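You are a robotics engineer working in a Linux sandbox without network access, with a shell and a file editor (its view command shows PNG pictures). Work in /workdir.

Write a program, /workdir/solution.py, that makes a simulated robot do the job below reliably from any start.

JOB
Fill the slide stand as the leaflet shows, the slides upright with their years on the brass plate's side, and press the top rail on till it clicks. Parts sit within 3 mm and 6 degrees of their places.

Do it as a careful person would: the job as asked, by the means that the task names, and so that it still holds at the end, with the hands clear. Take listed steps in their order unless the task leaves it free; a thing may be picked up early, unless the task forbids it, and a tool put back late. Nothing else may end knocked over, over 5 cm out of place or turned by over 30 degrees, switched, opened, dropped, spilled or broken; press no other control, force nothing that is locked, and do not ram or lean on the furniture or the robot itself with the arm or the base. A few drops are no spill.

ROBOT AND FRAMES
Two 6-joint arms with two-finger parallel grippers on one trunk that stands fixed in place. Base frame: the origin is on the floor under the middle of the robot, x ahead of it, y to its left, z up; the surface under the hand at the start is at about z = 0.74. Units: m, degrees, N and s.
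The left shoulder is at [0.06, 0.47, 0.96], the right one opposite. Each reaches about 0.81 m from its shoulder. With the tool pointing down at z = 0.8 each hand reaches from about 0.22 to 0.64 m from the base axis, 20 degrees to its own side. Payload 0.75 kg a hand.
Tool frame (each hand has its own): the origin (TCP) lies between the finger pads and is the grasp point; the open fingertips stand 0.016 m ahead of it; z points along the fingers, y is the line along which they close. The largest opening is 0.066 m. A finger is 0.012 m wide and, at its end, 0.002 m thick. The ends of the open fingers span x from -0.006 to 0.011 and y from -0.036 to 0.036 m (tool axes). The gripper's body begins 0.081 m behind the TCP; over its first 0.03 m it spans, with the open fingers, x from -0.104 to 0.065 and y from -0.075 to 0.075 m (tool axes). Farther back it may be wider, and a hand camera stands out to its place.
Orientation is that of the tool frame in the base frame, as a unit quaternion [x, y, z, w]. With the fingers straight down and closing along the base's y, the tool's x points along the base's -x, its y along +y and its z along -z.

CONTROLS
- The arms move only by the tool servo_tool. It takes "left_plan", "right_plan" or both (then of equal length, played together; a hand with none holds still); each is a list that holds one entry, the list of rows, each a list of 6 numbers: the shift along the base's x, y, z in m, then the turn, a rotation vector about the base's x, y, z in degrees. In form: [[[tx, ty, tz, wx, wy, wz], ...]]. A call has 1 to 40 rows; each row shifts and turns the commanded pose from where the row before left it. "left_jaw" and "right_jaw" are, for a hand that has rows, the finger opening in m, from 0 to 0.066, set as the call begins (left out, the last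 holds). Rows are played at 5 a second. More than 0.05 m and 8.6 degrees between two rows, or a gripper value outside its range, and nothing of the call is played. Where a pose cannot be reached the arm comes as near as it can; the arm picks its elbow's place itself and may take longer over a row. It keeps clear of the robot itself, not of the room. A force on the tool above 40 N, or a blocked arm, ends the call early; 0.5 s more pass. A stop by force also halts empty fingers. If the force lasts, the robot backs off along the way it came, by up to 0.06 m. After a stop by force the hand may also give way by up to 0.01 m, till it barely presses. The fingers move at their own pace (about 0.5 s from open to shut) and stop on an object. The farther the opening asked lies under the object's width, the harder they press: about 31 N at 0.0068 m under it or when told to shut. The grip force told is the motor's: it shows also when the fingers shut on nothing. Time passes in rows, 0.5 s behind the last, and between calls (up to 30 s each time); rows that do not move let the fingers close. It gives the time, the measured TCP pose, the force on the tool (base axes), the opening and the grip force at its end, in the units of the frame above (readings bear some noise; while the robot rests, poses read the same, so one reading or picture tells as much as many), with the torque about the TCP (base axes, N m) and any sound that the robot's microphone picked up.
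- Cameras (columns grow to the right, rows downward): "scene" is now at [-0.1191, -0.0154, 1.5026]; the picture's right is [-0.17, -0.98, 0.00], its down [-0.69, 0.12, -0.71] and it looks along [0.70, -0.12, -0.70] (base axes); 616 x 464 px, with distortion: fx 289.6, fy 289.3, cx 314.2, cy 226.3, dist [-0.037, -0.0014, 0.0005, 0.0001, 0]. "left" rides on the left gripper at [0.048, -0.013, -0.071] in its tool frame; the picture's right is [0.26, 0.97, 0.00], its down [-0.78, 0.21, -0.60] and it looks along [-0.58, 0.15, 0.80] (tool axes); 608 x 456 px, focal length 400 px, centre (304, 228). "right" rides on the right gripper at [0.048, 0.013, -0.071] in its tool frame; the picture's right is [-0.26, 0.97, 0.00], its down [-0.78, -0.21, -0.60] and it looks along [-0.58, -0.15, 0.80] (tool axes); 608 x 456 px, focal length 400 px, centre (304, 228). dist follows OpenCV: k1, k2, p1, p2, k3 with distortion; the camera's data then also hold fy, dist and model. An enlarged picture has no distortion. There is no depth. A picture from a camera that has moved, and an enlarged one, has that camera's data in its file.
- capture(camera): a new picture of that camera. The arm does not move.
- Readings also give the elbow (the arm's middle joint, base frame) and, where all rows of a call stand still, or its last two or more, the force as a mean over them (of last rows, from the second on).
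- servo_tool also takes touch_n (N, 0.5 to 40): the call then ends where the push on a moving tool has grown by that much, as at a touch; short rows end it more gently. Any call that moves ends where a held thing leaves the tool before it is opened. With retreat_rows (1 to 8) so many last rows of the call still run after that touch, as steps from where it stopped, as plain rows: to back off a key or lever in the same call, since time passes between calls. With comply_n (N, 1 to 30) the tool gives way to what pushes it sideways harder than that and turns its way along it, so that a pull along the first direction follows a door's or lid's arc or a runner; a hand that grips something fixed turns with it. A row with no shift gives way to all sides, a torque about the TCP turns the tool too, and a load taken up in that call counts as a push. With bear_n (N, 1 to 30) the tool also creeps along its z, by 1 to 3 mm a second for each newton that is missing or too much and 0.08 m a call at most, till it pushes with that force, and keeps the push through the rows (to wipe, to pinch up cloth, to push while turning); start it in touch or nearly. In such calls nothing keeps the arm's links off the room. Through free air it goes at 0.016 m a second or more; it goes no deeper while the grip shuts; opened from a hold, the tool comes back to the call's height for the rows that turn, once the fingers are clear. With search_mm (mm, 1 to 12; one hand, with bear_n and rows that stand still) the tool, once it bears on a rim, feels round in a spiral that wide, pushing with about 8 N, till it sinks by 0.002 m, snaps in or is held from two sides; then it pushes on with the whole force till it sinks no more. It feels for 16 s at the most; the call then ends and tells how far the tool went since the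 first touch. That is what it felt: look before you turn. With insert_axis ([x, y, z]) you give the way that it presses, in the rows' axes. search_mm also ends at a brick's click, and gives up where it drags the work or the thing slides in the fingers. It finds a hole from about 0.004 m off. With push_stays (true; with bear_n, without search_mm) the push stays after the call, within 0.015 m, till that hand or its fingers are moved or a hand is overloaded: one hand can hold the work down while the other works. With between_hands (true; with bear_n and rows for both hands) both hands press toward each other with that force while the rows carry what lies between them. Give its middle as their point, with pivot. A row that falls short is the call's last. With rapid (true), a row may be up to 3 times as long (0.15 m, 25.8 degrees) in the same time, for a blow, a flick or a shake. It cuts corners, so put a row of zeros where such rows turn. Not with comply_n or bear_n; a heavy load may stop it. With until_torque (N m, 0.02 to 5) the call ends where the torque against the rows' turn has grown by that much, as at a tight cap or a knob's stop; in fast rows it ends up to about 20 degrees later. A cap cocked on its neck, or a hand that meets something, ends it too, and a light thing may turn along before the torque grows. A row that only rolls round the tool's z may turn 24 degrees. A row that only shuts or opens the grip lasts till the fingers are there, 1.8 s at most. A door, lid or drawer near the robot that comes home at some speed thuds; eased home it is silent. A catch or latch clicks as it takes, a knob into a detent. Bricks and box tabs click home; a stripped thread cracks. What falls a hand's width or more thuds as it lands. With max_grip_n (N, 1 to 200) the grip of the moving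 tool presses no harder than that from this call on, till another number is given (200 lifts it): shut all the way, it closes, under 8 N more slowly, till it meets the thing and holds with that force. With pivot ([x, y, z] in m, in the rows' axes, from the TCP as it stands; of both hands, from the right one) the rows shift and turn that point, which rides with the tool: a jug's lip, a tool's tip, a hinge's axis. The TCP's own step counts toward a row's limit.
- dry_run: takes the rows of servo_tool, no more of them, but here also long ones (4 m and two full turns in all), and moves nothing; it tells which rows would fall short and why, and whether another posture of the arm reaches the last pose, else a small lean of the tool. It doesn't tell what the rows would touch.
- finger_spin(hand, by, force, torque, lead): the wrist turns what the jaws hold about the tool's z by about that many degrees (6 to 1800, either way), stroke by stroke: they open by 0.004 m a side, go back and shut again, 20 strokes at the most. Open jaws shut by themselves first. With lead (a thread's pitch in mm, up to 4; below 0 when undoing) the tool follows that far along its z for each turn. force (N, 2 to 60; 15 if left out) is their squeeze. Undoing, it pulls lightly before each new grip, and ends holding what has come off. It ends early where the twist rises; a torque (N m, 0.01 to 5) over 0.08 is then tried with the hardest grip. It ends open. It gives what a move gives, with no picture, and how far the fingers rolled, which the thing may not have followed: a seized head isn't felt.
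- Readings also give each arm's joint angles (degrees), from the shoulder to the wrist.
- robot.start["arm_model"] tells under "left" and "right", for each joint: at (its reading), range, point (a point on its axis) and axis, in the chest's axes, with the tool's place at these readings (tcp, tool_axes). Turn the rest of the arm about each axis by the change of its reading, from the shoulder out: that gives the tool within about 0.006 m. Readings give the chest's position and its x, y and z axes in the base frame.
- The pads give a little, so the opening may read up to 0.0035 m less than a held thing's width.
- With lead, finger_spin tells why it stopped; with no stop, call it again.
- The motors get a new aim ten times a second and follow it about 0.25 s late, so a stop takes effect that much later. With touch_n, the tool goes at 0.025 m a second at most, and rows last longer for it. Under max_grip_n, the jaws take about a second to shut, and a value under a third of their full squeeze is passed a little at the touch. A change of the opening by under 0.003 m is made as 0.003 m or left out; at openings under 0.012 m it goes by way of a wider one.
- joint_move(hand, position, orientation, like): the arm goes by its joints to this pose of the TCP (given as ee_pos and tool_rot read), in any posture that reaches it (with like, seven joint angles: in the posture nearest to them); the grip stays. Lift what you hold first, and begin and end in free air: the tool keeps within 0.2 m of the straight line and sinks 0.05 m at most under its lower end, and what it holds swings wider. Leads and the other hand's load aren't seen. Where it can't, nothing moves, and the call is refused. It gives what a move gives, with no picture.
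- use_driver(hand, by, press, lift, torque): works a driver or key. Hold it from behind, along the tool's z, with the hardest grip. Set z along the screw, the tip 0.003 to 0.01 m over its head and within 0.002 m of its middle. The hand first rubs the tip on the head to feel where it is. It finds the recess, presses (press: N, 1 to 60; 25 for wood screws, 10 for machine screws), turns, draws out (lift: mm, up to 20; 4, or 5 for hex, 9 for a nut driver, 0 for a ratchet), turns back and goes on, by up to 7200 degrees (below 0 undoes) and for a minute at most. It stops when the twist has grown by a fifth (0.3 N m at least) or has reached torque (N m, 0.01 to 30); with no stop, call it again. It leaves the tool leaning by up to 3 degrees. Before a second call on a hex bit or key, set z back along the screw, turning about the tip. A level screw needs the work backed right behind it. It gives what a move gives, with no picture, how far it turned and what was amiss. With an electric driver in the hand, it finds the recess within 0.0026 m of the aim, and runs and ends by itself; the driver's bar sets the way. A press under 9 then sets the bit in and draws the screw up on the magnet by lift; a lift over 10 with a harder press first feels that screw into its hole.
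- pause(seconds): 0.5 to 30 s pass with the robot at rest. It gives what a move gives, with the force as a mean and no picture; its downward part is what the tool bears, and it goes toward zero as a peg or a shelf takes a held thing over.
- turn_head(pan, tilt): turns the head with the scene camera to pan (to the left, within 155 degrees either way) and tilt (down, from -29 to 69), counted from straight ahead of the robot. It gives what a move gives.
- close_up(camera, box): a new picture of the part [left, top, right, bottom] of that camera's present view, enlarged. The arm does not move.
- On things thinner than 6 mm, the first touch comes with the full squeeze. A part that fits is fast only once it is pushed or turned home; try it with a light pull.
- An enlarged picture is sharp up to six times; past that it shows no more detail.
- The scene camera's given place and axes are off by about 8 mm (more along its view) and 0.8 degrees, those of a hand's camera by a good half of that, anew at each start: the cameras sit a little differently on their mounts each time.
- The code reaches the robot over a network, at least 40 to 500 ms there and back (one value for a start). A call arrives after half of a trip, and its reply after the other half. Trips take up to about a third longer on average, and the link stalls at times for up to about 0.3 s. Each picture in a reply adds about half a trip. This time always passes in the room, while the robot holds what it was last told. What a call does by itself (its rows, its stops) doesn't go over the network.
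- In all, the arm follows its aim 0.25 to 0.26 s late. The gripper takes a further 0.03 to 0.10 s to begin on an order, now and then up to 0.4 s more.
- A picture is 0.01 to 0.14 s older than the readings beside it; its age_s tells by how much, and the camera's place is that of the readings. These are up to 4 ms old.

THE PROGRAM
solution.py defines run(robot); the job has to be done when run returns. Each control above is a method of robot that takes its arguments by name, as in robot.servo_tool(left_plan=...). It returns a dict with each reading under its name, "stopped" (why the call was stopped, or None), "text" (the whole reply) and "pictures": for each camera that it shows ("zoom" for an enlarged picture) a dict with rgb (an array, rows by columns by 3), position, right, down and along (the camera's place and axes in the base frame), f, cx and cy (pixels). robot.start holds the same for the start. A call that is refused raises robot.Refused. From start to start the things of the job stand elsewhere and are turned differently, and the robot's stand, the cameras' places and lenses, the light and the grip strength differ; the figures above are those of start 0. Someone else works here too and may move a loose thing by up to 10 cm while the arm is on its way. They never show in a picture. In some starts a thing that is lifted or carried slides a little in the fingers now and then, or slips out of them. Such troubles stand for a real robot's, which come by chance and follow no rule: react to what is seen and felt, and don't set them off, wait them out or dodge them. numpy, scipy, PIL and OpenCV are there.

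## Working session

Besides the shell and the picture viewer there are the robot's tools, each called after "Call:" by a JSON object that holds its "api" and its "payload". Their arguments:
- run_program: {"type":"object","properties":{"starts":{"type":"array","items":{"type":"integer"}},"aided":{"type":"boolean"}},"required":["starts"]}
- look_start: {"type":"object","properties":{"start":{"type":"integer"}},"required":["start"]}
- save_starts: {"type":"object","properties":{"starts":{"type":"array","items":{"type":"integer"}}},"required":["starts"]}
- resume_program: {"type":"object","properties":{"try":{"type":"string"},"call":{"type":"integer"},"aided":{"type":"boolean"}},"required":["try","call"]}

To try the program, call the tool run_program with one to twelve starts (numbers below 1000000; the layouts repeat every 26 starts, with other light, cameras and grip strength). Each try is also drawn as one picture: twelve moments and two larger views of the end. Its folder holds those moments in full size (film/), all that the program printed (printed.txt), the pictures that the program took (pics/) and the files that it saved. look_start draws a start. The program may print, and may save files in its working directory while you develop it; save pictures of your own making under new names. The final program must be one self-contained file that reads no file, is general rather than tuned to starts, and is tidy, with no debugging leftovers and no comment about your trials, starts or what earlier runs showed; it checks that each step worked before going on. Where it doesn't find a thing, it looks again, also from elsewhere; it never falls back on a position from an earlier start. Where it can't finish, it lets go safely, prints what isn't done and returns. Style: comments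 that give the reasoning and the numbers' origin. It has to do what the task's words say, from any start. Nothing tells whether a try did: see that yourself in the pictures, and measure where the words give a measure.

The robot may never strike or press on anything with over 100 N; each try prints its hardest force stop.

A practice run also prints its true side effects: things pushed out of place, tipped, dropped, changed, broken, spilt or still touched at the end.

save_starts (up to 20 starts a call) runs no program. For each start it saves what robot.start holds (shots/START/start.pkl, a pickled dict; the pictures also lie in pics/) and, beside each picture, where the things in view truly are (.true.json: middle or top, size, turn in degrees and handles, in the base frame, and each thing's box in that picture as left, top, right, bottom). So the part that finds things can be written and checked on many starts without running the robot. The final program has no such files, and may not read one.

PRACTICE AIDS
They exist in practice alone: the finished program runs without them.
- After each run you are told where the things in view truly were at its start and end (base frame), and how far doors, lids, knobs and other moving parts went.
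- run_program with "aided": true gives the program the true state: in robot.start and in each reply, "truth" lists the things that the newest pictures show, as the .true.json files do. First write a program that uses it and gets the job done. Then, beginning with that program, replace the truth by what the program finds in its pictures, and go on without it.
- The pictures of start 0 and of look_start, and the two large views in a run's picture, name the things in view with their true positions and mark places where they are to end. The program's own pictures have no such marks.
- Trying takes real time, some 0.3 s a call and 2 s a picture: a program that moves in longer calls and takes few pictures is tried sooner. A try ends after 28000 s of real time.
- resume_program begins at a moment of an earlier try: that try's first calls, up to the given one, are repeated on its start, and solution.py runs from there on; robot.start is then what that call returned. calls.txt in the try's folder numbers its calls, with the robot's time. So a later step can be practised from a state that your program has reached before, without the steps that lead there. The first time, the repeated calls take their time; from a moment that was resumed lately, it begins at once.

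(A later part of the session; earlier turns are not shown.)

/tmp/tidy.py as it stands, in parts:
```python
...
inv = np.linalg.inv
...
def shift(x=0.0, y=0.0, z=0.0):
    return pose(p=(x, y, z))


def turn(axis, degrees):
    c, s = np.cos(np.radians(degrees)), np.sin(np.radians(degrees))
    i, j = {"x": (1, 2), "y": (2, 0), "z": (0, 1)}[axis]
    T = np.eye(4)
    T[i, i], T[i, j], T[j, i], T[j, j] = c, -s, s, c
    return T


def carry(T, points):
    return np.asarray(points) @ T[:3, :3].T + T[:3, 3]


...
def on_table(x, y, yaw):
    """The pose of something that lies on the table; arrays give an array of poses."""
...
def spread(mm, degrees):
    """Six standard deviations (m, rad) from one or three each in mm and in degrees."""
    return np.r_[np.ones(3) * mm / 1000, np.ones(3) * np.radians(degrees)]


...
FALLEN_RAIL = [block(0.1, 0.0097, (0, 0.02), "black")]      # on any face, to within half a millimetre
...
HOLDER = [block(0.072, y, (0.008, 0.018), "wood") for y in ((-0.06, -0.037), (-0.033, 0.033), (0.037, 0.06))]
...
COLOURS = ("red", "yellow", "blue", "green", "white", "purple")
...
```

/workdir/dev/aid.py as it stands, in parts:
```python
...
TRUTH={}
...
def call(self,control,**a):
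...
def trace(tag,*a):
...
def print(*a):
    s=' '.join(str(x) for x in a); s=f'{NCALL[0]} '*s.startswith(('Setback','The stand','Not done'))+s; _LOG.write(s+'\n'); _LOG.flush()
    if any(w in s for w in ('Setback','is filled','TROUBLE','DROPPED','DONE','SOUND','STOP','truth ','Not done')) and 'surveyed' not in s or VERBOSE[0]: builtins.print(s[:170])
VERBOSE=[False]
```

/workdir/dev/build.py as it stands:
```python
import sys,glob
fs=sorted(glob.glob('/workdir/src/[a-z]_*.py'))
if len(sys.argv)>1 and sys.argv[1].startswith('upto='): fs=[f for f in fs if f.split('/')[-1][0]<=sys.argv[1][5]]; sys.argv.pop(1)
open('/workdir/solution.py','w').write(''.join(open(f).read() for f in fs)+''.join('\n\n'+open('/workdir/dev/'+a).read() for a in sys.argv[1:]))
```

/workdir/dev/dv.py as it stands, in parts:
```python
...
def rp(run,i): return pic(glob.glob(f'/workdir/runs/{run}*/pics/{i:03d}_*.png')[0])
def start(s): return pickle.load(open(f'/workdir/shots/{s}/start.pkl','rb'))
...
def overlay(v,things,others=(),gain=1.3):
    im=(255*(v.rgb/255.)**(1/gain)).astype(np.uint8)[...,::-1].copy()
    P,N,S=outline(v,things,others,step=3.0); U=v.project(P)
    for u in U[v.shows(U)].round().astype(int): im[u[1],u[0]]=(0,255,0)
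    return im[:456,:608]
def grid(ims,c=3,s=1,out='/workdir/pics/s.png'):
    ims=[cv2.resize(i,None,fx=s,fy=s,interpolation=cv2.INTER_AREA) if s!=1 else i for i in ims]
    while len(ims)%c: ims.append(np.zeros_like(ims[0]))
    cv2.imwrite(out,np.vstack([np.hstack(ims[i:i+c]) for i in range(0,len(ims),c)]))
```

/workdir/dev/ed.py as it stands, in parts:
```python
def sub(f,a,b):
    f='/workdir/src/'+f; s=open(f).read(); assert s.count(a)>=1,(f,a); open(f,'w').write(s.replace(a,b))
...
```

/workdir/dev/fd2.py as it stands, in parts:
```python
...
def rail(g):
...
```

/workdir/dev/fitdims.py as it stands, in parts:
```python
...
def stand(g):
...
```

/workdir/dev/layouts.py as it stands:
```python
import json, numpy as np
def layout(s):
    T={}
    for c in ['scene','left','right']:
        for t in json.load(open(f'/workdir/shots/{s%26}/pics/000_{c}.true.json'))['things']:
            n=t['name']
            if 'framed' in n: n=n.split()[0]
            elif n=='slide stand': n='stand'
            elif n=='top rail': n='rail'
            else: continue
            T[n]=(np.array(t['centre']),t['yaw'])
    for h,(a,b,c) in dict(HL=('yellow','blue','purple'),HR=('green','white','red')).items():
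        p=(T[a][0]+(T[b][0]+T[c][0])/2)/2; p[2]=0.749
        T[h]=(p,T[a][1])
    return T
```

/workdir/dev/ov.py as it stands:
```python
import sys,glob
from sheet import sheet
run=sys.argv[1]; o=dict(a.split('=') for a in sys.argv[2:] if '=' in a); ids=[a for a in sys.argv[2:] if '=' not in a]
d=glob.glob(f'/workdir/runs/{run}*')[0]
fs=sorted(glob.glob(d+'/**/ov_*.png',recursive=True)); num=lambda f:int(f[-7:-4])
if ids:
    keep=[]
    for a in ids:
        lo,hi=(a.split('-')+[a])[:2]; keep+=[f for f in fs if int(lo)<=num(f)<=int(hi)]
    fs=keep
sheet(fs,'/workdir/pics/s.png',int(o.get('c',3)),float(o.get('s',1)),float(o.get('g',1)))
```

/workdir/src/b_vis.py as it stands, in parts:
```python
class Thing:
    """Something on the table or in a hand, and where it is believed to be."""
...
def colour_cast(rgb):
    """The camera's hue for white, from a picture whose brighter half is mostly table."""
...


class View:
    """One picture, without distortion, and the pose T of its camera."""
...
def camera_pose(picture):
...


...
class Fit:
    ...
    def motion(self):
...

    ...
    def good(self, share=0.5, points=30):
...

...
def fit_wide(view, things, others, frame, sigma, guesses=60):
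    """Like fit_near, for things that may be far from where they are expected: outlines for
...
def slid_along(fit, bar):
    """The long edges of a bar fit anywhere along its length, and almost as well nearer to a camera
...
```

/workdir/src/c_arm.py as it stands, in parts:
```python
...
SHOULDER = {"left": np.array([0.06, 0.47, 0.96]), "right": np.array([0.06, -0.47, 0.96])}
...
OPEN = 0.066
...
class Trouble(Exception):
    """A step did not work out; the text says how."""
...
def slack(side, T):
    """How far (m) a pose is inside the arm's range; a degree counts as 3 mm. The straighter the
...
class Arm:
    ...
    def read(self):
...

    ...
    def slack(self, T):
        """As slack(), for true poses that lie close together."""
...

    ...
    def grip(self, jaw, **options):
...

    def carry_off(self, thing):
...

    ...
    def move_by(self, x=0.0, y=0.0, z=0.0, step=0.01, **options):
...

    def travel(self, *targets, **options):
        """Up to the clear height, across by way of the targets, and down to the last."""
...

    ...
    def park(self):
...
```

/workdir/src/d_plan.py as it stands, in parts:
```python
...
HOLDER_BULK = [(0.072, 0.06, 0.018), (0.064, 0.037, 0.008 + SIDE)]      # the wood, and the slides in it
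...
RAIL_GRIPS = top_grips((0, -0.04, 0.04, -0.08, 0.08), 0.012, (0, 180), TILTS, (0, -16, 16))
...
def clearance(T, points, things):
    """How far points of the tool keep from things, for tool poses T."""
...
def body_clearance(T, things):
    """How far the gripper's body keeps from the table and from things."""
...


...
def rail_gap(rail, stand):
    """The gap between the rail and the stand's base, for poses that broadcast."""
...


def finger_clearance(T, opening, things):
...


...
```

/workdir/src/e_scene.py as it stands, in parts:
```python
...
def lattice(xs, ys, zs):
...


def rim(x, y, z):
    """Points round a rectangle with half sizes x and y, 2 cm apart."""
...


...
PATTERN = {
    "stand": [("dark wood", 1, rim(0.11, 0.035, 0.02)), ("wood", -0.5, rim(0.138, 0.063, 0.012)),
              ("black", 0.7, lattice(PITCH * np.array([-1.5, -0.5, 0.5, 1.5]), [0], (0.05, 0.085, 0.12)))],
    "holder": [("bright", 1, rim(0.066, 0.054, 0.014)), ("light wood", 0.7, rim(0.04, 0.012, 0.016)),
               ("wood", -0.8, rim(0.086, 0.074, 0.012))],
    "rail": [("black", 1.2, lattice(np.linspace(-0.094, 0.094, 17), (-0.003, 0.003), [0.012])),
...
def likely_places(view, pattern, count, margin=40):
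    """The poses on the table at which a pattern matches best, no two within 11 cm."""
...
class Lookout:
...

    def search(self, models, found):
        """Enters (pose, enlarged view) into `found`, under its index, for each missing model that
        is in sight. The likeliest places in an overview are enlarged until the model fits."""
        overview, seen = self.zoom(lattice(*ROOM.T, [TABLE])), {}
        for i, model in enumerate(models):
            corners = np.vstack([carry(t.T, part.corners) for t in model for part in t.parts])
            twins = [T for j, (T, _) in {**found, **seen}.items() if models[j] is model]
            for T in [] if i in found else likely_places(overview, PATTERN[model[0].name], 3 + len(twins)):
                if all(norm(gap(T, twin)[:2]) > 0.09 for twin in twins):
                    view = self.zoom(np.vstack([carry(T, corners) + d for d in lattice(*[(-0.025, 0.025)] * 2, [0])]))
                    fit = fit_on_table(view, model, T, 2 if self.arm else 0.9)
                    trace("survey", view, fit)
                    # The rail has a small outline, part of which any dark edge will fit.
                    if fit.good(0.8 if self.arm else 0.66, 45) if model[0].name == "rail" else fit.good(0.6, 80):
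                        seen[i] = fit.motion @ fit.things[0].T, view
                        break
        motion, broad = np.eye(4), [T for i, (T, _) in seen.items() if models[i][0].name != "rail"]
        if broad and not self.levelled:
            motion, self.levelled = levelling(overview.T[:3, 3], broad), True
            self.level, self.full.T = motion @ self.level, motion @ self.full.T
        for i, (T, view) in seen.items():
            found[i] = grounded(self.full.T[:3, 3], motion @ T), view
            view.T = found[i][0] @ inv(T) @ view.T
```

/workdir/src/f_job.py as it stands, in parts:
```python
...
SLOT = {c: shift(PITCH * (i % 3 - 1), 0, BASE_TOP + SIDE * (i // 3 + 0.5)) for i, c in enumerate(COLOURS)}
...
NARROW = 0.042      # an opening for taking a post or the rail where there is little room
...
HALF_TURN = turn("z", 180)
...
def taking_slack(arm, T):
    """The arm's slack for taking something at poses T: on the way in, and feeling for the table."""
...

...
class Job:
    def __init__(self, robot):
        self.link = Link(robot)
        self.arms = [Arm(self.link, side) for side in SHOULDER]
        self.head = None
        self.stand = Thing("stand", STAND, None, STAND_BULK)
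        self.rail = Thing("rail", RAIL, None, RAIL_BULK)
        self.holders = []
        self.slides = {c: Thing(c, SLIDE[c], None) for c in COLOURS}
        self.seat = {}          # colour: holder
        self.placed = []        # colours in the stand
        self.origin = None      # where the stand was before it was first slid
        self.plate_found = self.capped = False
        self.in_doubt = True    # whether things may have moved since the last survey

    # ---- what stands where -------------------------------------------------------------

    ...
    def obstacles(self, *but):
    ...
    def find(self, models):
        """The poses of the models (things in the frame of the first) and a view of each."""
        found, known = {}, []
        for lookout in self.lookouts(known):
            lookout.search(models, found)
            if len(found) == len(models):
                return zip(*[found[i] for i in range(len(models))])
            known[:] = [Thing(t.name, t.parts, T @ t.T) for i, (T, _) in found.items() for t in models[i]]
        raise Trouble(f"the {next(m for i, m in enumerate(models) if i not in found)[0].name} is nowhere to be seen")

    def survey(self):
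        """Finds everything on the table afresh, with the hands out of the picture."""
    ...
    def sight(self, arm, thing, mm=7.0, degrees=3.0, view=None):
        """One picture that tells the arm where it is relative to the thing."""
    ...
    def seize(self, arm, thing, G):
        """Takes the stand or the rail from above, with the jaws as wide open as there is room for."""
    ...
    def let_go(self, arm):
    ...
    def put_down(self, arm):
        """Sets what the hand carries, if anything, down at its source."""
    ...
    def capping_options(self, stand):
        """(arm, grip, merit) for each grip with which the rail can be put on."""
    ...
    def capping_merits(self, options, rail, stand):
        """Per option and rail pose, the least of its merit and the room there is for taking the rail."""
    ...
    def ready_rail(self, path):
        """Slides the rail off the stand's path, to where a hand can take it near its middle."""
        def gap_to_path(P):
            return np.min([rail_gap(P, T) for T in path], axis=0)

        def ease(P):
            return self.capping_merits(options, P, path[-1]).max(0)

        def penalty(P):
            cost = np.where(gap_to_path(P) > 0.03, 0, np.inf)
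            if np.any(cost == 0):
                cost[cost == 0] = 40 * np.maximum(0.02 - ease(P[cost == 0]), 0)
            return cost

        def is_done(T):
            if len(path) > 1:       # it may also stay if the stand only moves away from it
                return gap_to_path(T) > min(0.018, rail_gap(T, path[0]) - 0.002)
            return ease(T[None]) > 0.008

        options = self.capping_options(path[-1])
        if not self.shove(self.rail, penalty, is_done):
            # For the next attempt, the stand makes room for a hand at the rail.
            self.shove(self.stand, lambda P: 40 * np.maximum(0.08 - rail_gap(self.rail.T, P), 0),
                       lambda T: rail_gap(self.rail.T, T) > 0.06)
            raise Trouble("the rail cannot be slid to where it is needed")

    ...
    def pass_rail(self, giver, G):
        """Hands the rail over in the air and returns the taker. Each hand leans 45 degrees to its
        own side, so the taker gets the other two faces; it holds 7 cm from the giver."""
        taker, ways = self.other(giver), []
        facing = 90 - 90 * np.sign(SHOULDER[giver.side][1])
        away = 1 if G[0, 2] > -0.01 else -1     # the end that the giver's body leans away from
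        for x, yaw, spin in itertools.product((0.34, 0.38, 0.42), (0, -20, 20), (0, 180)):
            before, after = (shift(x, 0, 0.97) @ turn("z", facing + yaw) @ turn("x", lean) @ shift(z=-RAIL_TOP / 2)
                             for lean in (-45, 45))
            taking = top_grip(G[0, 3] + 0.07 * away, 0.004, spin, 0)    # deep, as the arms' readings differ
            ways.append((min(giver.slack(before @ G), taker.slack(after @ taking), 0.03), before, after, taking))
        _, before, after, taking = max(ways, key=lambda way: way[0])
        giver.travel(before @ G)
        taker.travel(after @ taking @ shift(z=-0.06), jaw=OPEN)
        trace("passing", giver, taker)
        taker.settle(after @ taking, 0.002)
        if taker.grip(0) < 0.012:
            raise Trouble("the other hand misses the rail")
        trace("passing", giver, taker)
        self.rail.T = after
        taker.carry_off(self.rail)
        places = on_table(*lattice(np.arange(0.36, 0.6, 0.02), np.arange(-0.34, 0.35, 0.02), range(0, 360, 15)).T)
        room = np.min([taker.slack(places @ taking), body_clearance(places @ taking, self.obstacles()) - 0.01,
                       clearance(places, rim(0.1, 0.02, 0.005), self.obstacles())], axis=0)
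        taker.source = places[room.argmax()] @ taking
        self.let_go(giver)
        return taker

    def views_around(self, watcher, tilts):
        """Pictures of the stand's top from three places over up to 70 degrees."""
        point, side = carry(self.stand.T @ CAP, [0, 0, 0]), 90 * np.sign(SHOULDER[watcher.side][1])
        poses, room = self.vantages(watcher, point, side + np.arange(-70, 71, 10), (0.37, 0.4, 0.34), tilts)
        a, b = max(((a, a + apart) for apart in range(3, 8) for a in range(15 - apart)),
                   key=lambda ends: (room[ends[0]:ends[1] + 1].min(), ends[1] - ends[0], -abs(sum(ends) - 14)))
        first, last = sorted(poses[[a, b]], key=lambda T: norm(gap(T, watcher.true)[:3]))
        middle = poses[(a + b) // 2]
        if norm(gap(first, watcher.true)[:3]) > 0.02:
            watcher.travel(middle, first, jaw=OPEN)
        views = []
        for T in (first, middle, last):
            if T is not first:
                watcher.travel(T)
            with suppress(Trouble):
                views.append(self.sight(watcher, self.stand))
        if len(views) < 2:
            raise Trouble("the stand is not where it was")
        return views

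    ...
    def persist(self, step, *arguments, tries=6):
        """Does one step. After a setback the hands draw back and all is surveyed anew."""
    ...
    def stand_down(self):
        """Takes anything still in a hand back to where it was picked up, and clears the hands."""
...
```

```bash
cd /workdir/dev; cat ed.py; grep -n -A6 "^def rim" ../src/*.py; grep -n -A8 "^def grounded" ../src/*.py; cat > p.py <<'E'
from ed import *
F='../src/f_job.py'
s=open(F).read()
old=s[s.index("        places = on_table(*lattice(np.arange(0.36, 0.6, 0.02)"):s.index("        self.let_go(giver)")]
s=s.replace(old,"        self.find_room(taker)\n")
s=s.replace('''    def views_around(self''','''    def find_room(self, arm):
        """Makes a free place on the table the source of the rail that the arm carries."""
        places = on_table(*lattice(np.arange(0.36, 0.6, 0.02), np.arange(-0.34, 0.35, 0.02), range(0, 360, 15)).T)
        tools = places @ inv(arm.held)
        room = np.min([arm.slack(tools), body_clearance(tools, self.obstacles()) - 0.01,
                       clearance(places, rim(0.1, 0.02, 0.005), self.obstacles())], axis=0)
        arm.source = tools[room.argmax()]

    def free_rail(self):
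        """If the rail has fallen with one end on the stand's base or on a holder, lays it flat."""
        others, eye, leaning = self.obstacles(self.rail), self.head.full.T[:3, 3], []
        for T in (self.rail.T, self.rail.T @ HALF_TURN):
            # The survey takes it to lie flat; an end 25 mm (7 degrees) up is nearer along the line of sight.
            low, high = carry(T, [[-0.1, 0, 0], [0.1, 0, 0]])
            x, y, _ = high - low + (eye - high) * 0.025 / (eye - high)[2]
            leaning.append(shift(*low) @ turn("z", np.degrees(np.arctan2(y, x))) @ turn("y", -7) @ shift(0.1))
        gaps = clearance(np.array(leaning), rim(0.04, 0.01, -0.05) + [0.06, 0, 0], others)    # under the raised part
        if gaps.min() > 0:
            return
        best = (-np.inf,)
        for arm, (G, drawback) in itertools.product(self.arms, RAIL_GRIPS):
            T = leaning[gaps.argmin()] @ G
            room = min(taking_slack(arm, T) - 0.006, body_clearance(T, others) - 0.01,
                       finger_clearance(T, NARROW, others) - 0.002, 0.02)
            if room > 0 and G[0, 3] < 0.02:     # the lower half's height is the better known
                best = max(best, (room - drawback / 300, arm, G), key=lambda b: b[0])
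        if len(best) > 1:
            _, arm, G = best
            self.rail.T = leaning[gaps.argmin()]
            trace("free", arm, G, self.rail.T, gaps)
            self.seize(arm, self.rail, G)
            arm.carry_off(self.rail)
            arm.move_by(z=0.02)
            self.find_room(arm)
            self.put_down(arm)
            self.survey()

    def views_around(self''')
s=s.replace('''        options = self.capping_options(path[-1])
''','''        if self.rail.parts is FALLEN_RAIL:
            self.free_rail()
        options = self.capping_options(path[-1])
''')
open(F,'w').write(s)
E
python3 p.py; cat > e17.py <<'E'
class Wrap:
    def __init__(s,r):
        s.r=r; s.start=dict(r.start); s.start['pictures']={k:r.capture(camera=k)['pictures'][k] for k in SHOULDER}
    def __getattr__(s,k): return getattr(s.r,k)
def filled_job(robot,holders):
    job=Job(Wrap(robot)); job.link.call('capture',camera='scene'); T=TRUTH
    job.stand.T=on_table(*T['stand']['centre'][:2],T['stand']['yaw']); job.plate_found=True
    job.holders=[Thing('holder',HOLDER,on_table(*h),HOLDER_BULK[:1]) for h in holders]
    job.placed=list(COLOURS)
    for c in COLOURS: job.slides[c].T=job.stand.T@SLOT[c]
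    return job
def run(robot):
    VERBOSE[0]=False
    job=filled_job(robot,[(0.514,-0.333,-112),(0.59,0.19,-110)]); job.rail.parts=FALLEN_RAIL
    job.persist(job.cap,tries=5); job.stand_down(); print('DONE',job.capped)
E
cd ..; python3 dev/build.py aid.py e17.py
```

```text
def sub(f,a,b):
    f='/workdir/src/'+f; s=open(f).read(); assert s.count(a)>=1,(f,a); open(f,'w').write(s.replace(a,b))
def between(f,a,b,new):
    f='/workdir/src/'+f; s=open(f).read(); i=s.index(a); j=s.index(b,i) if b else len(s); open(f,'w').write(s[:i]+new+s[j:])
../src/e_scene.py:14:def rim(x, y, z):
../src/e_scene.py-15-    """Points round a rectangle with half sizes x and y, 2 cm apart."""
../src/e_scene.py-16-    xs, ys = (np.linspace(-a, a, 2 + int(a / 0.01)) for a in (x, y))
../src/e_scene.py-17-    return np.vstack([lattice(xs, (-y, y), [z]), lattice((-x, x), ys, [z])])
../src/e_scene.py-18-
../src/e_scene.py-19-
../src/e_scene.py-20-# What is expected at points of each thing: (kind of surface, weight, points).
../src/e_scene.py:98:def grounded(eye, T):
../src/e_scene.py-99-    """Pose T moved along the line of sight, which a picture tells least well, onto the table."""
../src/e_scene.py-100-    return flattened(shift(*(T[:3, 3] - eye) * (TABLE - T[2, 3]) / (T[2, 3] - eye[2])) @ T)
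../src/e_scene.py-101-
../src/e_scene.py-102-
../src/e_scene.py-103-def sample(view, image, thing, points, others=()):
../src/e_scene.py-104-    """The image's values at those of a thing's points that nothing hides."""
../src/e_scene.py-105-    points = carry(thing.T, points)
../src/e_scene.py-106-    rays, pixels = points - view.T[:3, 3], view.project(points)
```

Call:
{"api": "resume_program", "payload": {"try": "044_start252", "call": 297, "aided": true}}

```text
start 252: the program ran to its end; ended at 1063 s after 181 calls; force stops 0; side effects: none; picture: runs/045_start252/film.png
truly, at the start (base frame, m): slide stand middle [0.518, -0.074, 0.806], turned 57.0 degrees; red framed slide middle [0.469, -0.356, 0.773], turned -112.0 degrees; yellow framed slide middle [0.623, 0.18, 0.773], turned -110.0 degrees; blue framed slide middle [0.57, 0.239, 0.773], turned -110.0 degrees; green framed slide middle [0.548, -0.347, 0.773], turned -112.0 degrees; white framed slide middle [0.497, -0.286, 0.773], turned -112.0 degrees; purple framed slide middle [0.545, 0.168, 0.773], turned -110.0 degrees; top rail middle [0.364, -0.029, 0.749], turned 103.0 degrees
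truly, at the end (base frame, m): slide stand middle [0.369, -0.079, 0.806], turned 164.0 degrees; red framed slide middle [0.425, -0.096, 0.787], turned 165.0 degrees; yellow framed slide middle [0.369, -0.079, 0.787], turned 164.0 degrees; blue framed slide middle [0.312, -0.063, 0.787], turned 164.0 degrees; green framed slide middle [0.426, -0.096, 0.837], turned 164.0 degrees; white framed slide middle [0.369, -0.079, 0.837], turned 164.0 degrees; purple framed slide middle [0.311, -0.063, 0.837], turned 164.0 degrees; top rail middle [0.369, -0.079, 0.875], turned -16.0 degrees; slide holder middle [0.514, -0.333, 0.749], turned -112.0 degrees
   SOUND 174 heard: snap
DONE True
```

```bash
cd /workdir; cut -c1-200 runs/045_start252/log.txt | grep -v "survey stand\|survey holder" | head -40; cd dev; python3 ov.py 045_start252 3 4 5 9 c=4 s=0.6
```

```text
 13 ov3 survey rail 0.69/100 [-7.5  6.8 10.   0.1 -0.2  5.3]
 13 surveyed stand [ 0.377 -0.079] 164 holder [ 0.522 -0.335] -112 holder [0.601 0.192] -110 rail [ 0.334 -0.181] 49 | truth stand [ 0.368 -0.079] 164 rail [ 0.318 -0.177] 53
 13 free right (array([-0.074,  0.   ,  0.022]), array([-0.26,  0.  , -0.97])) (array([ 0.327, -0.176,  0.752]), array([-0.07, -0.1 ,  0.99])) [-0.0404  0.0782]
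 15 ov4 locate rail 0.83/64 [-2.3  7.9 -0.3  0.   1.5 -7. ]
 17 ov5 locate rail 0.90/87 [-5.4 -4.  -2.2 -0.  -0.5 -0.3]
 25 felt 4.289
 46 ov9 survey rail 0.77/96 [-4.  -5.3 -0.6  0.2  0.1 -0.3]
 46 surveyed stand [ 0.377 -0.079] 164 holder [ 0.522 -0.334] -112 holder [0.601 0.192] -110 rail [ 0.357 -0.276] 88 | truth stand [ 0.368 -0.079] 164 rail [ 0.349 -0.275] 88
 46 cap right (array([0.003, 0.   , 0.018]), array([ 0.,  0., -1.]))
 48 ov10 locate rail 0.88/60 [ 1.   1.2 -0.7  0.  -0.9  0.9]
 50 ov11 locate rail 0.82/77 [-0.9 -1.9 -0.   0.   0.  -0.3]
 57 felt 2.225
 59 hollow 0.508
 84 ov15 survey rail 0.86/94 [ 6.3 -4.  -2.2 -0.5 -0.3  2.9]
 84 surveyed stand [ 0.377 -0.079] 164 holder [ 0.522 -0.334] -112 holder [0.601 0.192] -110 rail [0.372 0.277] -97 | truth stand [ 0.368 -0.079] 164 rail [0.363 0.275] -97
 84 cap left (array([-0.023,  0.   ,  0.016]), array([ 0.5 , -0.  , -0.87]))
 86 ov16 locate rail 0.83/65 [ -4.2 -14.1  -1.5  -0.   -3.7  -5.3]
 88 ov17 locate rail 0.67/76 [ 4.3 -0.9  0.5 -0.  -2.4 -0.3]
 97 felt -2.093
127 ov21 survey rail 0.83/98 [-1.2 -7.  -1.5 -0.  -0.3 -0.4]
127 surveyed stand [ 0.377 -0.079] 164 holder [ 0.522 -0.334] -112 holder [0.601 0.192] -110 rail [ 0.354 -0.342] 76 | truth stand [ 0.368 -0.079] 164 rail [ 0.347 -0.342] 75
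127 cap right (array([0.003, 0.   , 0.018]), array([ 0.,  0., -1.]))
129 ov22 locate rail 0.90/59 [ 0.9  0.9 -2.  -0.  -0.5 -0.1]
131 ov23 locate rail 0.83/78 [ 5.1 -3.3 -3.  -0.   0.3 -0.5]
138 felt 5.254
140 hollow 0.015
145 ov24 locate stand 0.90/392 [-13.9  -1.2  -8.7 -10.4   2.    1.4]
147 ov25 locate stand 0.89/455 [ 6.  -1.3 -1.3 -0.6 -2.1 -0.4]
149 ov26 locate stand 0.86/464 [-1.9  3.9  1.6 -0.1 -0.7  0.8]
149 ov27 rail rail 0.73/147 [-6.5  9.6 -2.3  2.2 -2.3 -2.2]
149 ov28 rail rail 0.73/147 [-6.5  9.6 -2.3  2.2 -2.3 -2.2]
149 ov29 rail rail 0.73/147 [-6.5  9.6 -2.3  2.2 -2.3 -2.2]
154 ov30 locate stand 0.89/437 [-0.  -1.5  0.7 -0.3  0.1  0.1]
156 ov31 locate stand 0.92/408 [-1.3 -0.8  0.1 -0.2  0.6  0.1]
158 ov32 locate stand 0.82/296 [-3.2 -2.   1.   0.2  1.   0.4]
158 ov33 rail rail 0.61/129 [ 0.8 -0.9 -1.2 -0.2  0.3 -0.1]
158 ov34 rail rail 0.61/129 [ 0.8 -0.9 -1.2 -0.2  0.3 -0.1]
158 ov35 rail rail 0.61/129 [ 0.8 -0.9 -1.2 -0.2  0.3 -0.1]
158 rail over [ 1.2 -0.8 10.1 -0.4  0.3  0.1]
163 ov36 locate stand 0.79/282 [-1.6  1.5  1.3 -0.3 -0.3  0. ]
```

View /workdir/pics/s.png

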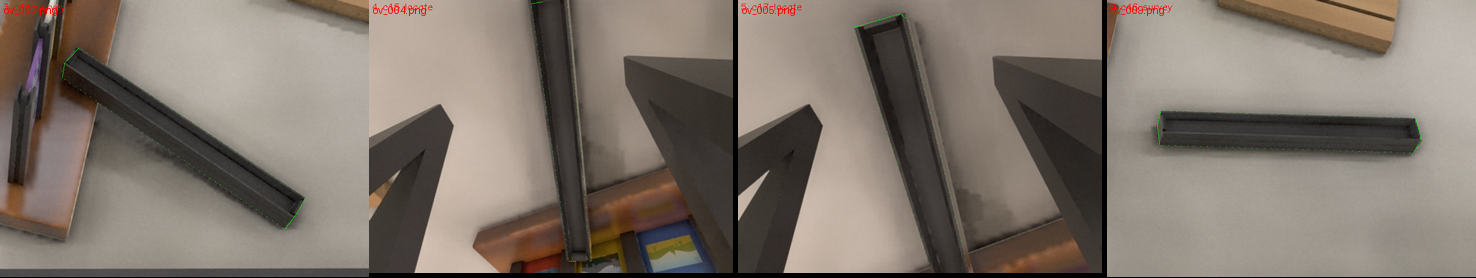

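```bash
cd /workdir/dev; cat > e18.py <<'E'
def drop_near(job,rng):
    options=job.capping_options(job.stand.T)
    arm,G,_=options[job.capping_merits(options,job.rail.T[None],job.stand.T).argmax()]
    job.seize(arm,job.rail,G); arm.carry_off(job.rail); arm.move_by(z=0.02)
    for _ in range(3000):
        if rng.random()<HOLDER_SHARE:
            h=job.holders[rng.integers(2)]; a=rng.uniform(0,7); T=h.T@shift(.11*np.cos(a),.11*np.sin(a),rng.uniform(.06,.2))@turn('z',rng.uniform(0,360))
            if rail_gap(T,job.stand.T)<0.02: continue
        else:
            T=job.stand.T@shift(rng.uniform(-.12,.12),rng.choice([-1,1])*rng.uniform(.08,.13),rng.uniform(.17,.2))@turn('z',rng.uniform(0,360))
            if not -0.045<rail_gap(T,job.stand.T)<-0.012: continue
        if arm.slack(T@inv(arm.held))>0.01 and carry(T,[[-.1,0,0],[.1,0,0]])[:,0].min()>0.25: break
    arm.travel(T@inv(arm.held)); arm.load=None; arm.grip(OPEN); arm.park(); job.rail.parts=FALLEN_RAIL; job.in_doubt=True
    job.link.call('capture',camera='scene'); t=TRUTH['rail']; print('truth dropped',np.round(t['centre'],3),round(t['yaw']),'gap',round(float(rail_gap(on_table(*t['centre'][:2],t['yaw']),job.stand.T)),3))
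_tr0=trace
def trace(tag,*a):
    if tag=='free': print('truth free',a[0].side,a[1][0,3].round(3),a[3])
    _tr0(tag,*a)
def run(robot):
    job=filled_job(robot,HOLDERS); job.rail.parts=FALLEN_RAIL; rng=np.random.default_rng(SEED)
    ready=lambda:job.ready_rail([job.stand.T])
    if not job.persist(ready,tries=4): return
    for k in range(DROPS):
        if not job.persist(drop_near,job,rng,tries=3) or not job.persist(ready,tries=4): break
    print('DONE')
E
echo "SEED=1; DROPS=9; HOLDER_SHARE=0.02; HOLDERS=[(0.514,-0.333,-112),(0.59,0.19,-110)]" > cfg.py; cd ..; python3 dev/build.py aid.py e17.py cfg.py e18.py
```

```text
(no output)
```

Call:
{"api": "resume_program", "payload": {"try": "044_start252", "call": 297, "aided": true}}

```text
start 252: the program ran to its end; ended at 1250 s after 330 calls; force stops 0; side effects: sv rail was dropped, not set down; picture: runs/046_start252/film.png
truly, at the start (base frame, m): slide stand middle [0.518, -0.074, 0.806], turned 57.0 degrees; red framed slide middle [0.469, -0.356, 0.773], turned -112.0 degrees; yellow framed slide middle [0.623, 0.18, 0.773], turned -110.0 degrees; blue framed slide middle [0.57, 0.239, 0.773], turned -110.0 degrees; green framed slide middle [0.548, -0.347, 0.773], turned -112.0 degrees; white framed slide middle [0.497, -0.286, 0.773], turned -112.0 degrees; purple framed slide middle [0.545, 0.168, 0.773], turned -110.0 degrees; top rail middle [0.364, -0.029, 0.749], turned 103.0 degrees
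truly, at the end (base frame, m): slide stand middle [0.368, -0.079, 0.806], turned 164.0 degrees; yellow framed slide middle [0.369, -0.079, 0.787], turned 164.0 degrees; blue framed slide middle [0.312, -0.063, 0.787], turned 164.0 degrees; green framed slide middle [0.426, -0.096, 0.837], turned 164.0 degrees; white framed slide middle [0.369, -0.079, 0.837], turned 164.0 degrees; purple framed slide middle [0.311, -0.062, 0.837], turned 164.0 degrees; top rail middle [0.346, -0.194, 0.762], turned -70.0 degrees; slide holder middle [0.514, -0.333, 0.749], turned -112.0 degrees
truth free right -0.074 [ 0.0782 -0.0404]
   SOUND 63 heard: thud
truth dropped [ 0.308 -0.191  0.762] -89 gap -0.025
truth free right -0.003 [-0.0218  0.1037]
   SOUND 122 heard: thud
truth dropped [ 0.346 -0.194  0.762] -70 gap -0.018
175 Setback: the rail is nowhere to be seen.
226 Setback: the rail is nowhere to be seen.
277 Setback: the rail is nowhere to be seen.
328 Setback: the rail is nowhere to be seen.
DONE
```

```bash
cd /workdir; sed -n '/^122\|SOUND 122/,$p' runs/046_start252/log.txt | grep -v "survey stand\|survey holder" | cut -c1-150 | head -14; sed -n '/^def fit_on_table/,/^def grounded/p' src/e_scene.py; sed -n '/^class Fit/,/^def fit_wide/p' src/b_vis.py | grep -v '^$'
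```

```text
   SOUND 122 heard: thud
truth dropped [ 0.346 -0.194  0.762] -70 gap -0.018
129 ov27 survey rail 0.56/93 [-4.  -8.5 -7.9 -0.1 -0.3  0.1]
130 ov28 survey rail 0.42/72 [-12.6  16.2 -10.9  -0.1   0.4  -3.8]
131 ov29 survey rail 0.56/79 [  5.3 -10.7  -4.7   0.1  -0.4   4.3]
133 ov30 locate stand 1.00/52 [ 4.2 -2.1 -0.6 -3.9 -2.5 -3. ]
136 ov31 survey rail 0.44/84 [ 8.3 -6.9 20.9  0.2 -1.2 -4.4]
137 ov32 survey rail 0.49/89 [ 4.5 -1.7 19.   0.1 -2.  -0.6]
138 ov33 survey rail 0.51/43 [ 8.8  2.4 14.7 -0.2 -0.6  6.8]
140 ov34 locate stand 0.92/361 [ 0.9  2.9 -0.9 -0.3  0.3 -0.4]
143 ov35 survey rail 0.57/126 [ 10.1  -0.3 -14.1  -1.3   1.8  -1.2]
144 ov36 survey rail 0.71/84 [ 13.8  -0.1 -30.8  -0.4  -1.2   1.9]
145 ov37 survey rail 0.36/120 [-4.6 11.2  7.8 -0.1  0.5 -4.9]
147 ov38 locate stand 0.97/122 [-7.2  1.1 -2.9 -0.9  3.6 -0.2]
def fit_on_table(view, model, T, tilt):
    """The best fit of a model near pose T, seen by a camera that may be tilted by that much.
    The pattern tells a holder's turn only roughly, and does not tell the two ends apart."""
    yaws = (0, 90, 25, 115, 65, 155) if model[0].name == "holder" else (0, 180, 15, 165, -15, 195)
    fits = []
    for yaw in yaws:
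        things = [Thing(t.name, t.parts, T @ turn("z", yaw) @ t.T) for t in model]
        fits.append(fit_wide(view, things, [], T, spread([12, 12, 14], [tilt, tilt, 7]), 24))
        if fits[-1].good(0.8, 55 if model[0].name == "rail" else 100):
            break
    fit = max(fits, key=lambda fit: fit.score)
    return slid_along(fit, fit.motion @ fit.things[0].T) if fit.good(0.5) and not fit.good(0.85) else fit


def levelling(eye, poses):
    """The head camera's pose is off by about 8 mm and 0.8 degrees. Things that it sees at these
    poses lie on the table, and each is seen to 3 mm in height and a degree in slope: returns the
    likeliest motion (two tilts about the camera, and a lift) that puts them there."""
    degree = np.radians(1)
    rows = [[1 / (0.8 * degree), 0, 0, 0], [0, 1 / (0.8 * degree), 0, 0], [0, 0, 1 / 0.008, 0]]
    for T in poses:
        x, y, _ = T[:3, 3] - eye
        rows += [np.array([y, -x, 1, TABLE - T[2, 3]]) / 0.003,
                 np.array([1, 0, 0, T[1, 2]]) / degree, np.array([0, 1, 0, -T[0, 2]]) / degree]
    a, b, lift = np.linalg.lstsq(np.array(rows)[:, :3], np.array(rows)[:, 3], rcond=None)[0]
    return shift(*eye) @ nudge(np.eye(4), np.array([0, 0, lift, a, b, 0])) @ shift(*-eye)


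def grounded(eye, T):
class Fit:
    """A rigid motion that brings things onto their edges in one or more views. The motion is
    reckoned in `frame`, where `sigma` says how far each of its six parts is expected to go."""
    def __init__(self, views, things, others, frame, sigma, start=np.zeros(6)):
        self.views, self.things, self.others = views, things, others
        self.frame, self.sigma, self.d = frame, sigma, np.array(start)
        self.points = self.agree = 0
    @property
    def motion(self):
        return self.frame @ nudge(np.eye(4), self.d) @ inv(self.frame)
    @property
    def share(self):
        return self.agree / max(self.points, 1)
    @property
    def support(self):
        return self.agree - 0.4 * self.points
    @property
    def score(self):
        return self.support - 1.5 * np.sum((self.d / self.sigma) ** 2)
    def good(self, share=0.5, points=30):
        return self.share >= share and self.agree >= points
    def refine(self, reaches=(6, 4, 3, 2, 2)):
        for reach in reaches:
            moved = [Thing(t.name, t.parts, self.motion @ t.T) for t in self.things]
            rows, offsets, self.points = [np.zeros((0, 6))], [np.zeros(0)], 0
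            for view in self.views:
                places, normals, stuffs = outline(view, moved, self.others)
                pixels = view.project(places)
                shown = view.shows(pixels)
                if shown.any():
                    places, normals, pixels = places[shown], normals[shown], pixels[shown]
                    offsets.append(edge_offsets(view, pixels, normals, stuffs[shown], reach))
                    # pixels along the normal per metre of shift, and per radian of turn
                    depth = carry(inv(view.T), places)[:, 2:]
                    pull = np.c_[normals * view.f, -np.sum(normals * (pixels - view.centre), 1)] / depth
                    pull = pull @ view.T[:3, :3].T @ self.frame[:3, :3]
                    rows.append(np.c_[pull, np.cross(carry(inv(self.frame), places) - self.d[:3], pull)])
                    self.points += len(places)
            J, r = np.vstack(rows), np.concatenate(offsets)
            J, r = J[np.isfinite(r)], r[np.isfinite(r)]
            step, stiff = np.zeros(6), self.sigma ** -2.0
            for width in (reach, reach / 2, reach / 3, reach / 4):      # stray edges count less and less
                weight = 1 / (1 + ((r - J @ step) / width) ** 2) ** 2 / (reach / 2) ** 2
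                step = np.linalg.solve(J.T * weight @ J + np.diag(stiff), J.T * weight @ r - stiff * self.d)
            self.d = gap(nudge(nudge(np.eye(4), self.d), step), np.eye(4))
            self.agree = int(np.sum(np.abs(r - J @ step) < 1.0))
        return self
def fit_near(views, things, others, frame, sigma):
    return Fit(views, things, others, frame, sigma).refine()
def fit_wide(view, things, others, frame, sigma, guesses=60):
```

```bash
cd /workdir/dev; python3 ov.py 046_start252 27 28 29 35 c=4 s=0.6; cat dv.py | head -40; ls ../runs/046_start252/pics | grep zoom.png | tr '\n' ' ' | cut -c1-700
```

```text
import json,glob,pickle,time,sys
for _f in sorted(glob.glob('/workdir/src/[a-y]_*.py')): exec(compile(open(_f).read(),_f,'exec'))
from layouts import layout
np.set_printoptions(precision=4,suppress=True,linewidth=170)
def pic(f):
    p=json.load(open(f.replace('.png','.json'))); p['rgb']=cv2.imread(f)[...,::-1].copy(); return p
def rp(run,i): return pic(glob.glob(f'/workdir/runs/{run}*/pics/{i:03d}_*.png')[0])
def start(s): return pickle.load(open(f'/workdir/shots/{s}/start.pkl','rb'))
def mmdeg(d): return np.r_[d[:3]*1e3,np.degrees(d[3:])].round(2)
def overlay(v,things,others=(),gain=1.3):
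    im=(255*(v.rgb/255.)**(1/gain)).astype(np.uint8)[...,::-1].copy()
    P,N,S=outline(v,things,others,step=3.0); U=v.project(P)
    for u in U[v.shows(U)].round().astype(int): im[u[1],u[0]]=(0,255,0)
    return im[:456,:608]
def grid(ims,c=3,s=1,out='/workdir/pics/s.png'):
    ims=[cv2.resize(i,None,fx=s,fy=s,interpolation=cv2.INTER_AREA) if s!=1 else i for i in ims]
    while len(ims)%c: ims.append(np.zeros_like(ims[0]))
    cv2.imwrite(out,np.vstack([np.hstack(ims[i:i+c]) for i in range(0,len(ims),c)]))
356_zoom.png 357_zoom.png 358_zoom.png 359_zoom.png 360_zoom.png 391_zoom.png 392_zoom.png 393_zoom.png 395_zoom.png 396_zoom.png 416_zoom.png 417_zoom.png 418_zoom.png 419_zoom.png 420_zoom.png 453_zoom.png 454_zoom.png 455_zoom.png 456_zoom.png 457_zoom.png 477_zoom.png 478_zoom.png 479_zoom.png 480_zoom.png 481_zoom.png 482_zoom.png 483_zoom.png 487_zoom.png 488_zoom.png 489_zoom.png 490_zoom.png 494_zoom.png 495_zoom.png 496_zoom.png 497_zoom.png 501_zoom.png 502_zoom.png 503_zoom.png 504_zoom.png 510_zoom.png 511_zoom.png 512_zoom.png 513_zoom.png 517_zoom.png 518_zoom.png 519_zoom.png 520_zoom.png 524_zoom.png 525_zoom.png 526_zoom.png 527_zoom.png 529_zoom.png 530_zoom.png 531_zoom.pn
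```

View /workdir/pics/s.png

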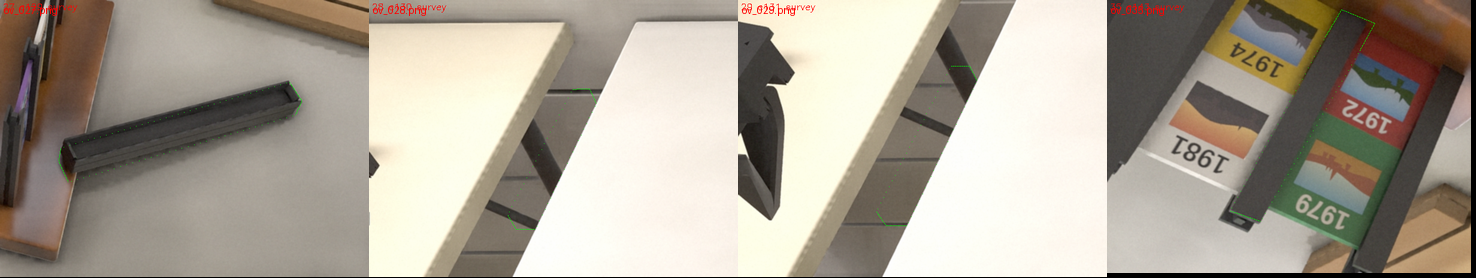

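```bash
cd /workdir/dev; cat > t37.py <<'E'
exec(open('dv.py').read())
ims=[]
for run,o,z in (('046_start252',356,360),('046_start252',391,396),('046_start252',416,420),('046_start252',453,457),('046_start252',477,481),('044_start252',278,282),('044_start252',324,328),('044_start252',348,352)):
    po,pz=rp(run,o),rp(run,z); cast=colour_cast(po['rgb'])
    ov=View(po,cast,camera_pose(po)); v=View(pz,cast,camera_pose(pz))
    T=likely_places(ov,PATTERN['rail'],3); T=list(T)[0]
    out=[]
    for tilt in ([0.9,0.9,7],[0.9,5,7],[3,5,7],[4,7,7]):
        fits=[]
        for yaw in (0,180,15,165,-15,195):
            things=[Thing('rail',FALLEN_RAIL,T@turn('z',yaw))]
            fits.append(fit_wide(v,things,[],T,spread([12,12,14],tilt),24))
            if fits[-1].good(0.8,55): break
        fit=max(fits,key=lambda f:f.score)
        if fit.good(0.5) and not fit.good(0.85): fit=slid_along(fit,fit.motion@fit.things[0].T)
        out.append(f'{fit.share:.2f} z{fit.d[2]*1e3:.0f} {np.degrees(fit.d[3:5]).round(0)}')
    print(z,' | '.join(out))
    ims.append(overlay(v,[Thing('rail',FALLEN_RAIL,fit.motion@fit.things[0].T)]))
grid(ims,4,0.6)
E
python3 t37.py; sed -n '/^def fit_wide/,/^def colour_match/p' ../src/b_vis.py | grep -v '^$' | head -60
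```

```text
360 0.73 z10 [ 0. -0.] | 0.86 z10 [ 0. -6.] | 0.86 z9 [ 1. -6.] | 0.77 z4 [ 4. -8.]
396 0.79 z3 [-0.  0.] | 0.80 z0 [-0.  1.] | 0.77 z-5 [1. 1.] | 0.78 z-5 [1. 1.]
420 0.77 z-10 [ 0. -1.] | 0.79 z-1 [-0. -4.] | 0.78 z-1 [-1. -4.] | 0.78 z-1 [-1. -4.]
457 0.82 z-6 [ 0. -0.] | 0.82 z-6 [ 0. -0.] | 0.82 z-6 [1. 0.] | 0.84 z-7 [1. 0.]
481 0.55 z-11 [-0. -0.] | 0.63 z6 [ 0. -4.] | 0.66 z8 [ 2. -6.] | 0.54 z-2 [-1. -2.]
282 0.78 z-13 [-2. -0.] | 0.87 z-15 [-2.  4.] | 0.79 z-5 [-3.  3.] | 0.88 z-12 [-2.  5.]
328 0.81 z-2 [0. 0.] | 0.84 z-5 [ 0. -2.] | 0.85 z-7 [ 2. -1.] | 0.84 z-8 [ 2. -1.]
352 0.69 z16 [ 0. -0.] | 0.80 z11 [ 0. -5.] | 0.78 z9 [ 1. -6.] | 0.73 z16 [-0. -1.]
def fit_wide(view, things, others, frame, sigma, guesses=60):
    """Like fit_near, for things that may be far from where they are expected: outlines for
    many likely motions are slid over the picture, and the best matches are refined."""
    tried = [Fit([view], things, others, frame, sigma)]
    places, normals, stuffs = outline(view, things, others, step=7.0, border=60)
    if len(places) > 5:
        pick = np.linspace(0, len(places) - 1, min(len(places), 170)).astype(int)
        places, normals, stuffs = places[pick], normals[pick], stuffs[pick]
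        maps = [view.edge_map(s, int(round(np.arctan2(n[1], n[0]) * 8 / np.pi)) % 16) for s, n in zip(stuffs, normals)]
        near = view.shows(view.project(places))
        middle = places[near if near.sum() > 5 else slice(None)].mean(0)
        def seen(d, points):
            return view.project(carry(frame @ nudge(np.eye(4), d) @ inv(frame), points))
        # The likeliest motion for a given shift of the middle in the picture.
        J = np.array([seen(1e-4 * e, middle) - seen(np.zeros(6), middle) for e in np.eye(6)]).T * 1e4
        scatter = inv(J * sigma ** 2 @ J.T + np.eye(2))
        explain = (J * sigma ** 2).T @ scatter
        slid = 3.0 * (np.indices((2 * SEARCH + 1,) * 2)[::-1].transpose(1, 2, 0) - SEARCH)
        limit = np.array(maps[0].shape[::-1]) - 2 * SEARCH - 1
        rng, found = np.random.default_rng(0), []
        for k in range(guesses):
            # Later guesses stay close to the best ones so far.
            around = sorted(found, key=lambda f: -f[0])[k % 4][1] if k >= guesses // 2 else np.zeros(6)
            d = rng.normal(size=6) * sigma * (0 if k == 0 else 0.5 if k >= guesses // 2 else 1)
            d = around + d - explain @ (J @ d)
            cells = ((seen(d, places) - 1) / 3).round().astype(int) + SEARCH
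            votes = -0.7 * np.einsum("yxi,ij,yxj->yx", slid + J @ d, scatter, slid + J @ d)
            for image, (x, y) in zip(maps, cells):
                if 0 <= x <= limit[0] and 0 <= y <= limit[1]:
                    votes = votes + image[y:y + 2 * SEARCH + 1, x:x + 2 * SEARCH + 1]
            best = np.unravel_index(votes.argmax(), votes.shape)
            found.append((votes[best], d + explain @ slid[best]))
        for _, d in sorted(found, key=lambda f: -f[0]):
            if len(tried) < 5 and all(np.abs(seen(d, places) - seen(t.d, places)).max() > 9 for t in tried[1:]):
                tried.append(Fit([view], things, others, frame, sigma, d))
    return max((fit.refine((10, 7, 4, 3)) for fit in tried), key=lambda fit: fit.score).refine((3, 2, 2))
def slid_along(fit, bar):
    """The long edges of a bar fit anywhere along its length, and almost as well nearer to a camera
    or farther from it. Each of these ways is tried for a better fit of the ends."""
    for way in [bar[:3, 0]] + [bar[:3, 3] - view.T[:3, 3] for view in fit.views]:
        step = np.r_[fit.frame[:3, :3].T @ way / norm(way), 0, 0, 0]
        tried = [Fit(fit.views, fit.things, fit.others, fit.frame, fit.sigma, fit.d + step * s).refine()
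                 for s in (-0.016, -0.008, 0, 0.008, 0.016)]
        fit = max([fit] + tried, key=lambda f: f.score)
    return fit
def fit_either(view, things, others, frame, near, far):
    """The near fit if it is convincing, else the better of it and the wide one."""
    fit = fit_near([view], things, others, frame, near)
    return fit if fit.good(0.78) else max(fit, fit_wide(view, things, others, frame, far), key=lambda f: f.score)
```

```bash
cd /workdir/dev; cat > p.py <<'E'
from ed import *
sub('e_scene.py','''    def search(self, models, found):
        """Enters (pose, enlarged view) into `found`, under its index, for each missing model that
        is in sight. The likeliest places in an overview are enlarged until the model fits."""
''','''    def search(self, models, found, lenience):
        """Enters (pose, enlarged view) into `found`, under its index, for each missing model that
        is in sight. The likeliest places in an overview are enlarged until the model fits."""
''')
sub('e_scene.py','''                    if fit.good(0.8 if self.arm else 0.66, 45) if model[0].name == "rail" else fit.good(0.6, 80):
''','''                    share, points = (0.8 if self.arm else 0.66, 45) if model[0].name == "rail" else (0.6, 80)
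                    if fit.good(max(share - lenience, 0.5), points):
''')
sub('f_job.py','''            lookout.search(models, found)
            if len(found) == len(models):
                return''','''            lookout.search(models, found, self.lenience)
            if len(found) == len(models):
                self.lenience = 0
                return''')
sub('f_job.py','''        raise Trouble(f"the {next(m for''','''        self.lenience += 0.08       # a thing that lies aslant, say, fits its model less well
        raise Trouble(f"the {next(m for''')
sub('f_job.py','''        self.in_doubt = True    # whether things may have moved since the last survey
''','''        self.in_doubt = True    # whether things may have moved since the last survey
        self.lenience = 0       # by how much less of a thing's outline may fit in the next search
''')
E
python3 p.py; echo "SEED=2; DROPS=9; HOLDER_SHARE=0.02; HOLDERS=[(0.514,-0.333,-112),(0.59,0.19,-110)]" > cfg.py; cd ..; python3 dev/build.py aid.py e17.py cfg.py e18.py; sed -n '120,126p' runs/046_start252/calls.txt; wc -l runs/046_start252/calls.txt; sed -n '418,426p' runs/046_start252/calls.txt
```

```text
120 257.9 s servo_tool
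121 259.5 s servo_tool
122 260.0 s capture
123 262.6 s servo_tool
124 264.0 s servo_tool
125 265.3 s servo_tool
126 265.9 s capture
627 runs/046_start252/calls.txt
418 901.9 s servo_tool
419 903.7 s servo_tool
420 907.1 s servo_tool
421 908.9 s servo_tool
422 913.3 s servo_tool
423 913.8 s capture
424 914.5 s close_up
425 915.4 s close_up
426 924.1 s close_up
```

Call:
{"api": "resume_program", "payload": {"try": "046_start252", "call": 423, "aided": true}}

```text
start 252: the program ran to its end; ended at 1880 s after 458 calls; force stops 0; side effects: sv rail was dropped, not set down; picture: runs/047_start252/film.png
truly, at the start (base frame, m): slide stand middle [0.518, -0.074, 0.806], turned 57.0 degrees; red framed slide middle [0.469, -0.356, 0.773], turned -112.0 degrees; yellow framed slide middle [0.623, 0.18, 0.773], turned -110.0 degrees; blue framed slide middle [0.57, 0.239, 0.773], turned -110.0 degrees; green framed slide middle [0.548, -0.347, 0.773], turned -112.0 degrees; white framed slide middle [0.497, -0.286, 0.773], turned -112.0 degrees; purple framed slide middle [0.545, 0.168, 0.773], turned -110.0 degrees; top rail middle [0.364, -0.029, 0.749], turned 103.0 degrees
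truly, at the end (base frame, m): slide stand middle [0.369, -0.079, 0.806], turned 164.0 degrees; red framed slide middle [0.425, -0.096, 0.787], turned 164.0 degrees; yellow framed slide middle [0.369, -0.079, 0.787], turned 164.0 degrees; blue framed slide middle [0.312, -0.063, 0.787], turned 164.0 degrees; green framed slide middle [0.425, -0.096, 0.837], turned 164.0 degrees; white framed slide middle [0.369, -0.079, 0.837], turned 164.0 degrees; purple framed slide middle [0.312, -0.063, 0.837], turned 164.0 degrees; top rail middle [0.489, 0.0, 0.749], turned 167.0 degrees; slide holder middle [0.514, -0.334, 0.749], turned -112.0 degrees
truth free right -0.037 [-0.0136  0.0942]
   SOUND 65 heard: thud
truth dropped [ 0.376 -0.236  0.75 ] 141 gap 0.056
   SOUND 89 heard: thud
truth dropped [ 0.406 -0.195  0.749] -2 gap 0.026
   SOUND 113 heard: thud
truth dropped [ 0.384 -0.192  0.749] 158 gap 0.04
   SOUND 137 heard: thud
truth dropped [ 0.379 -0.174  0.75 ] -178 gap 0.003
161 Setback: the right arm fell short of its aim.
   SOUND 184 heard: thud
truth dropped [0.473 0.004 0.763] -127 gap -0.043
truth free left -0.003 [ 0.0422 -0.0388]
   SOUND 249 heard: thud
truth dropped [0.322 0.006 0.75 ] -6 gap 0.002
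   SOUND 327 heard: thud
truth dropped [0.354 0.04  0.762] -136 gap -0.026
truth free left -0.006 [ 0.0682 -0.0286]
   SOUND 388 heard: thud
truth dropped [0.46  0.044 0.75 ] -71 gap 0.003
truth free left -0.003 [-0.0032  0.0649]
   SOUND 449 heard: thud
truth dropped [0.489 0.    0.749] 167 gap 0.046
DONE
```

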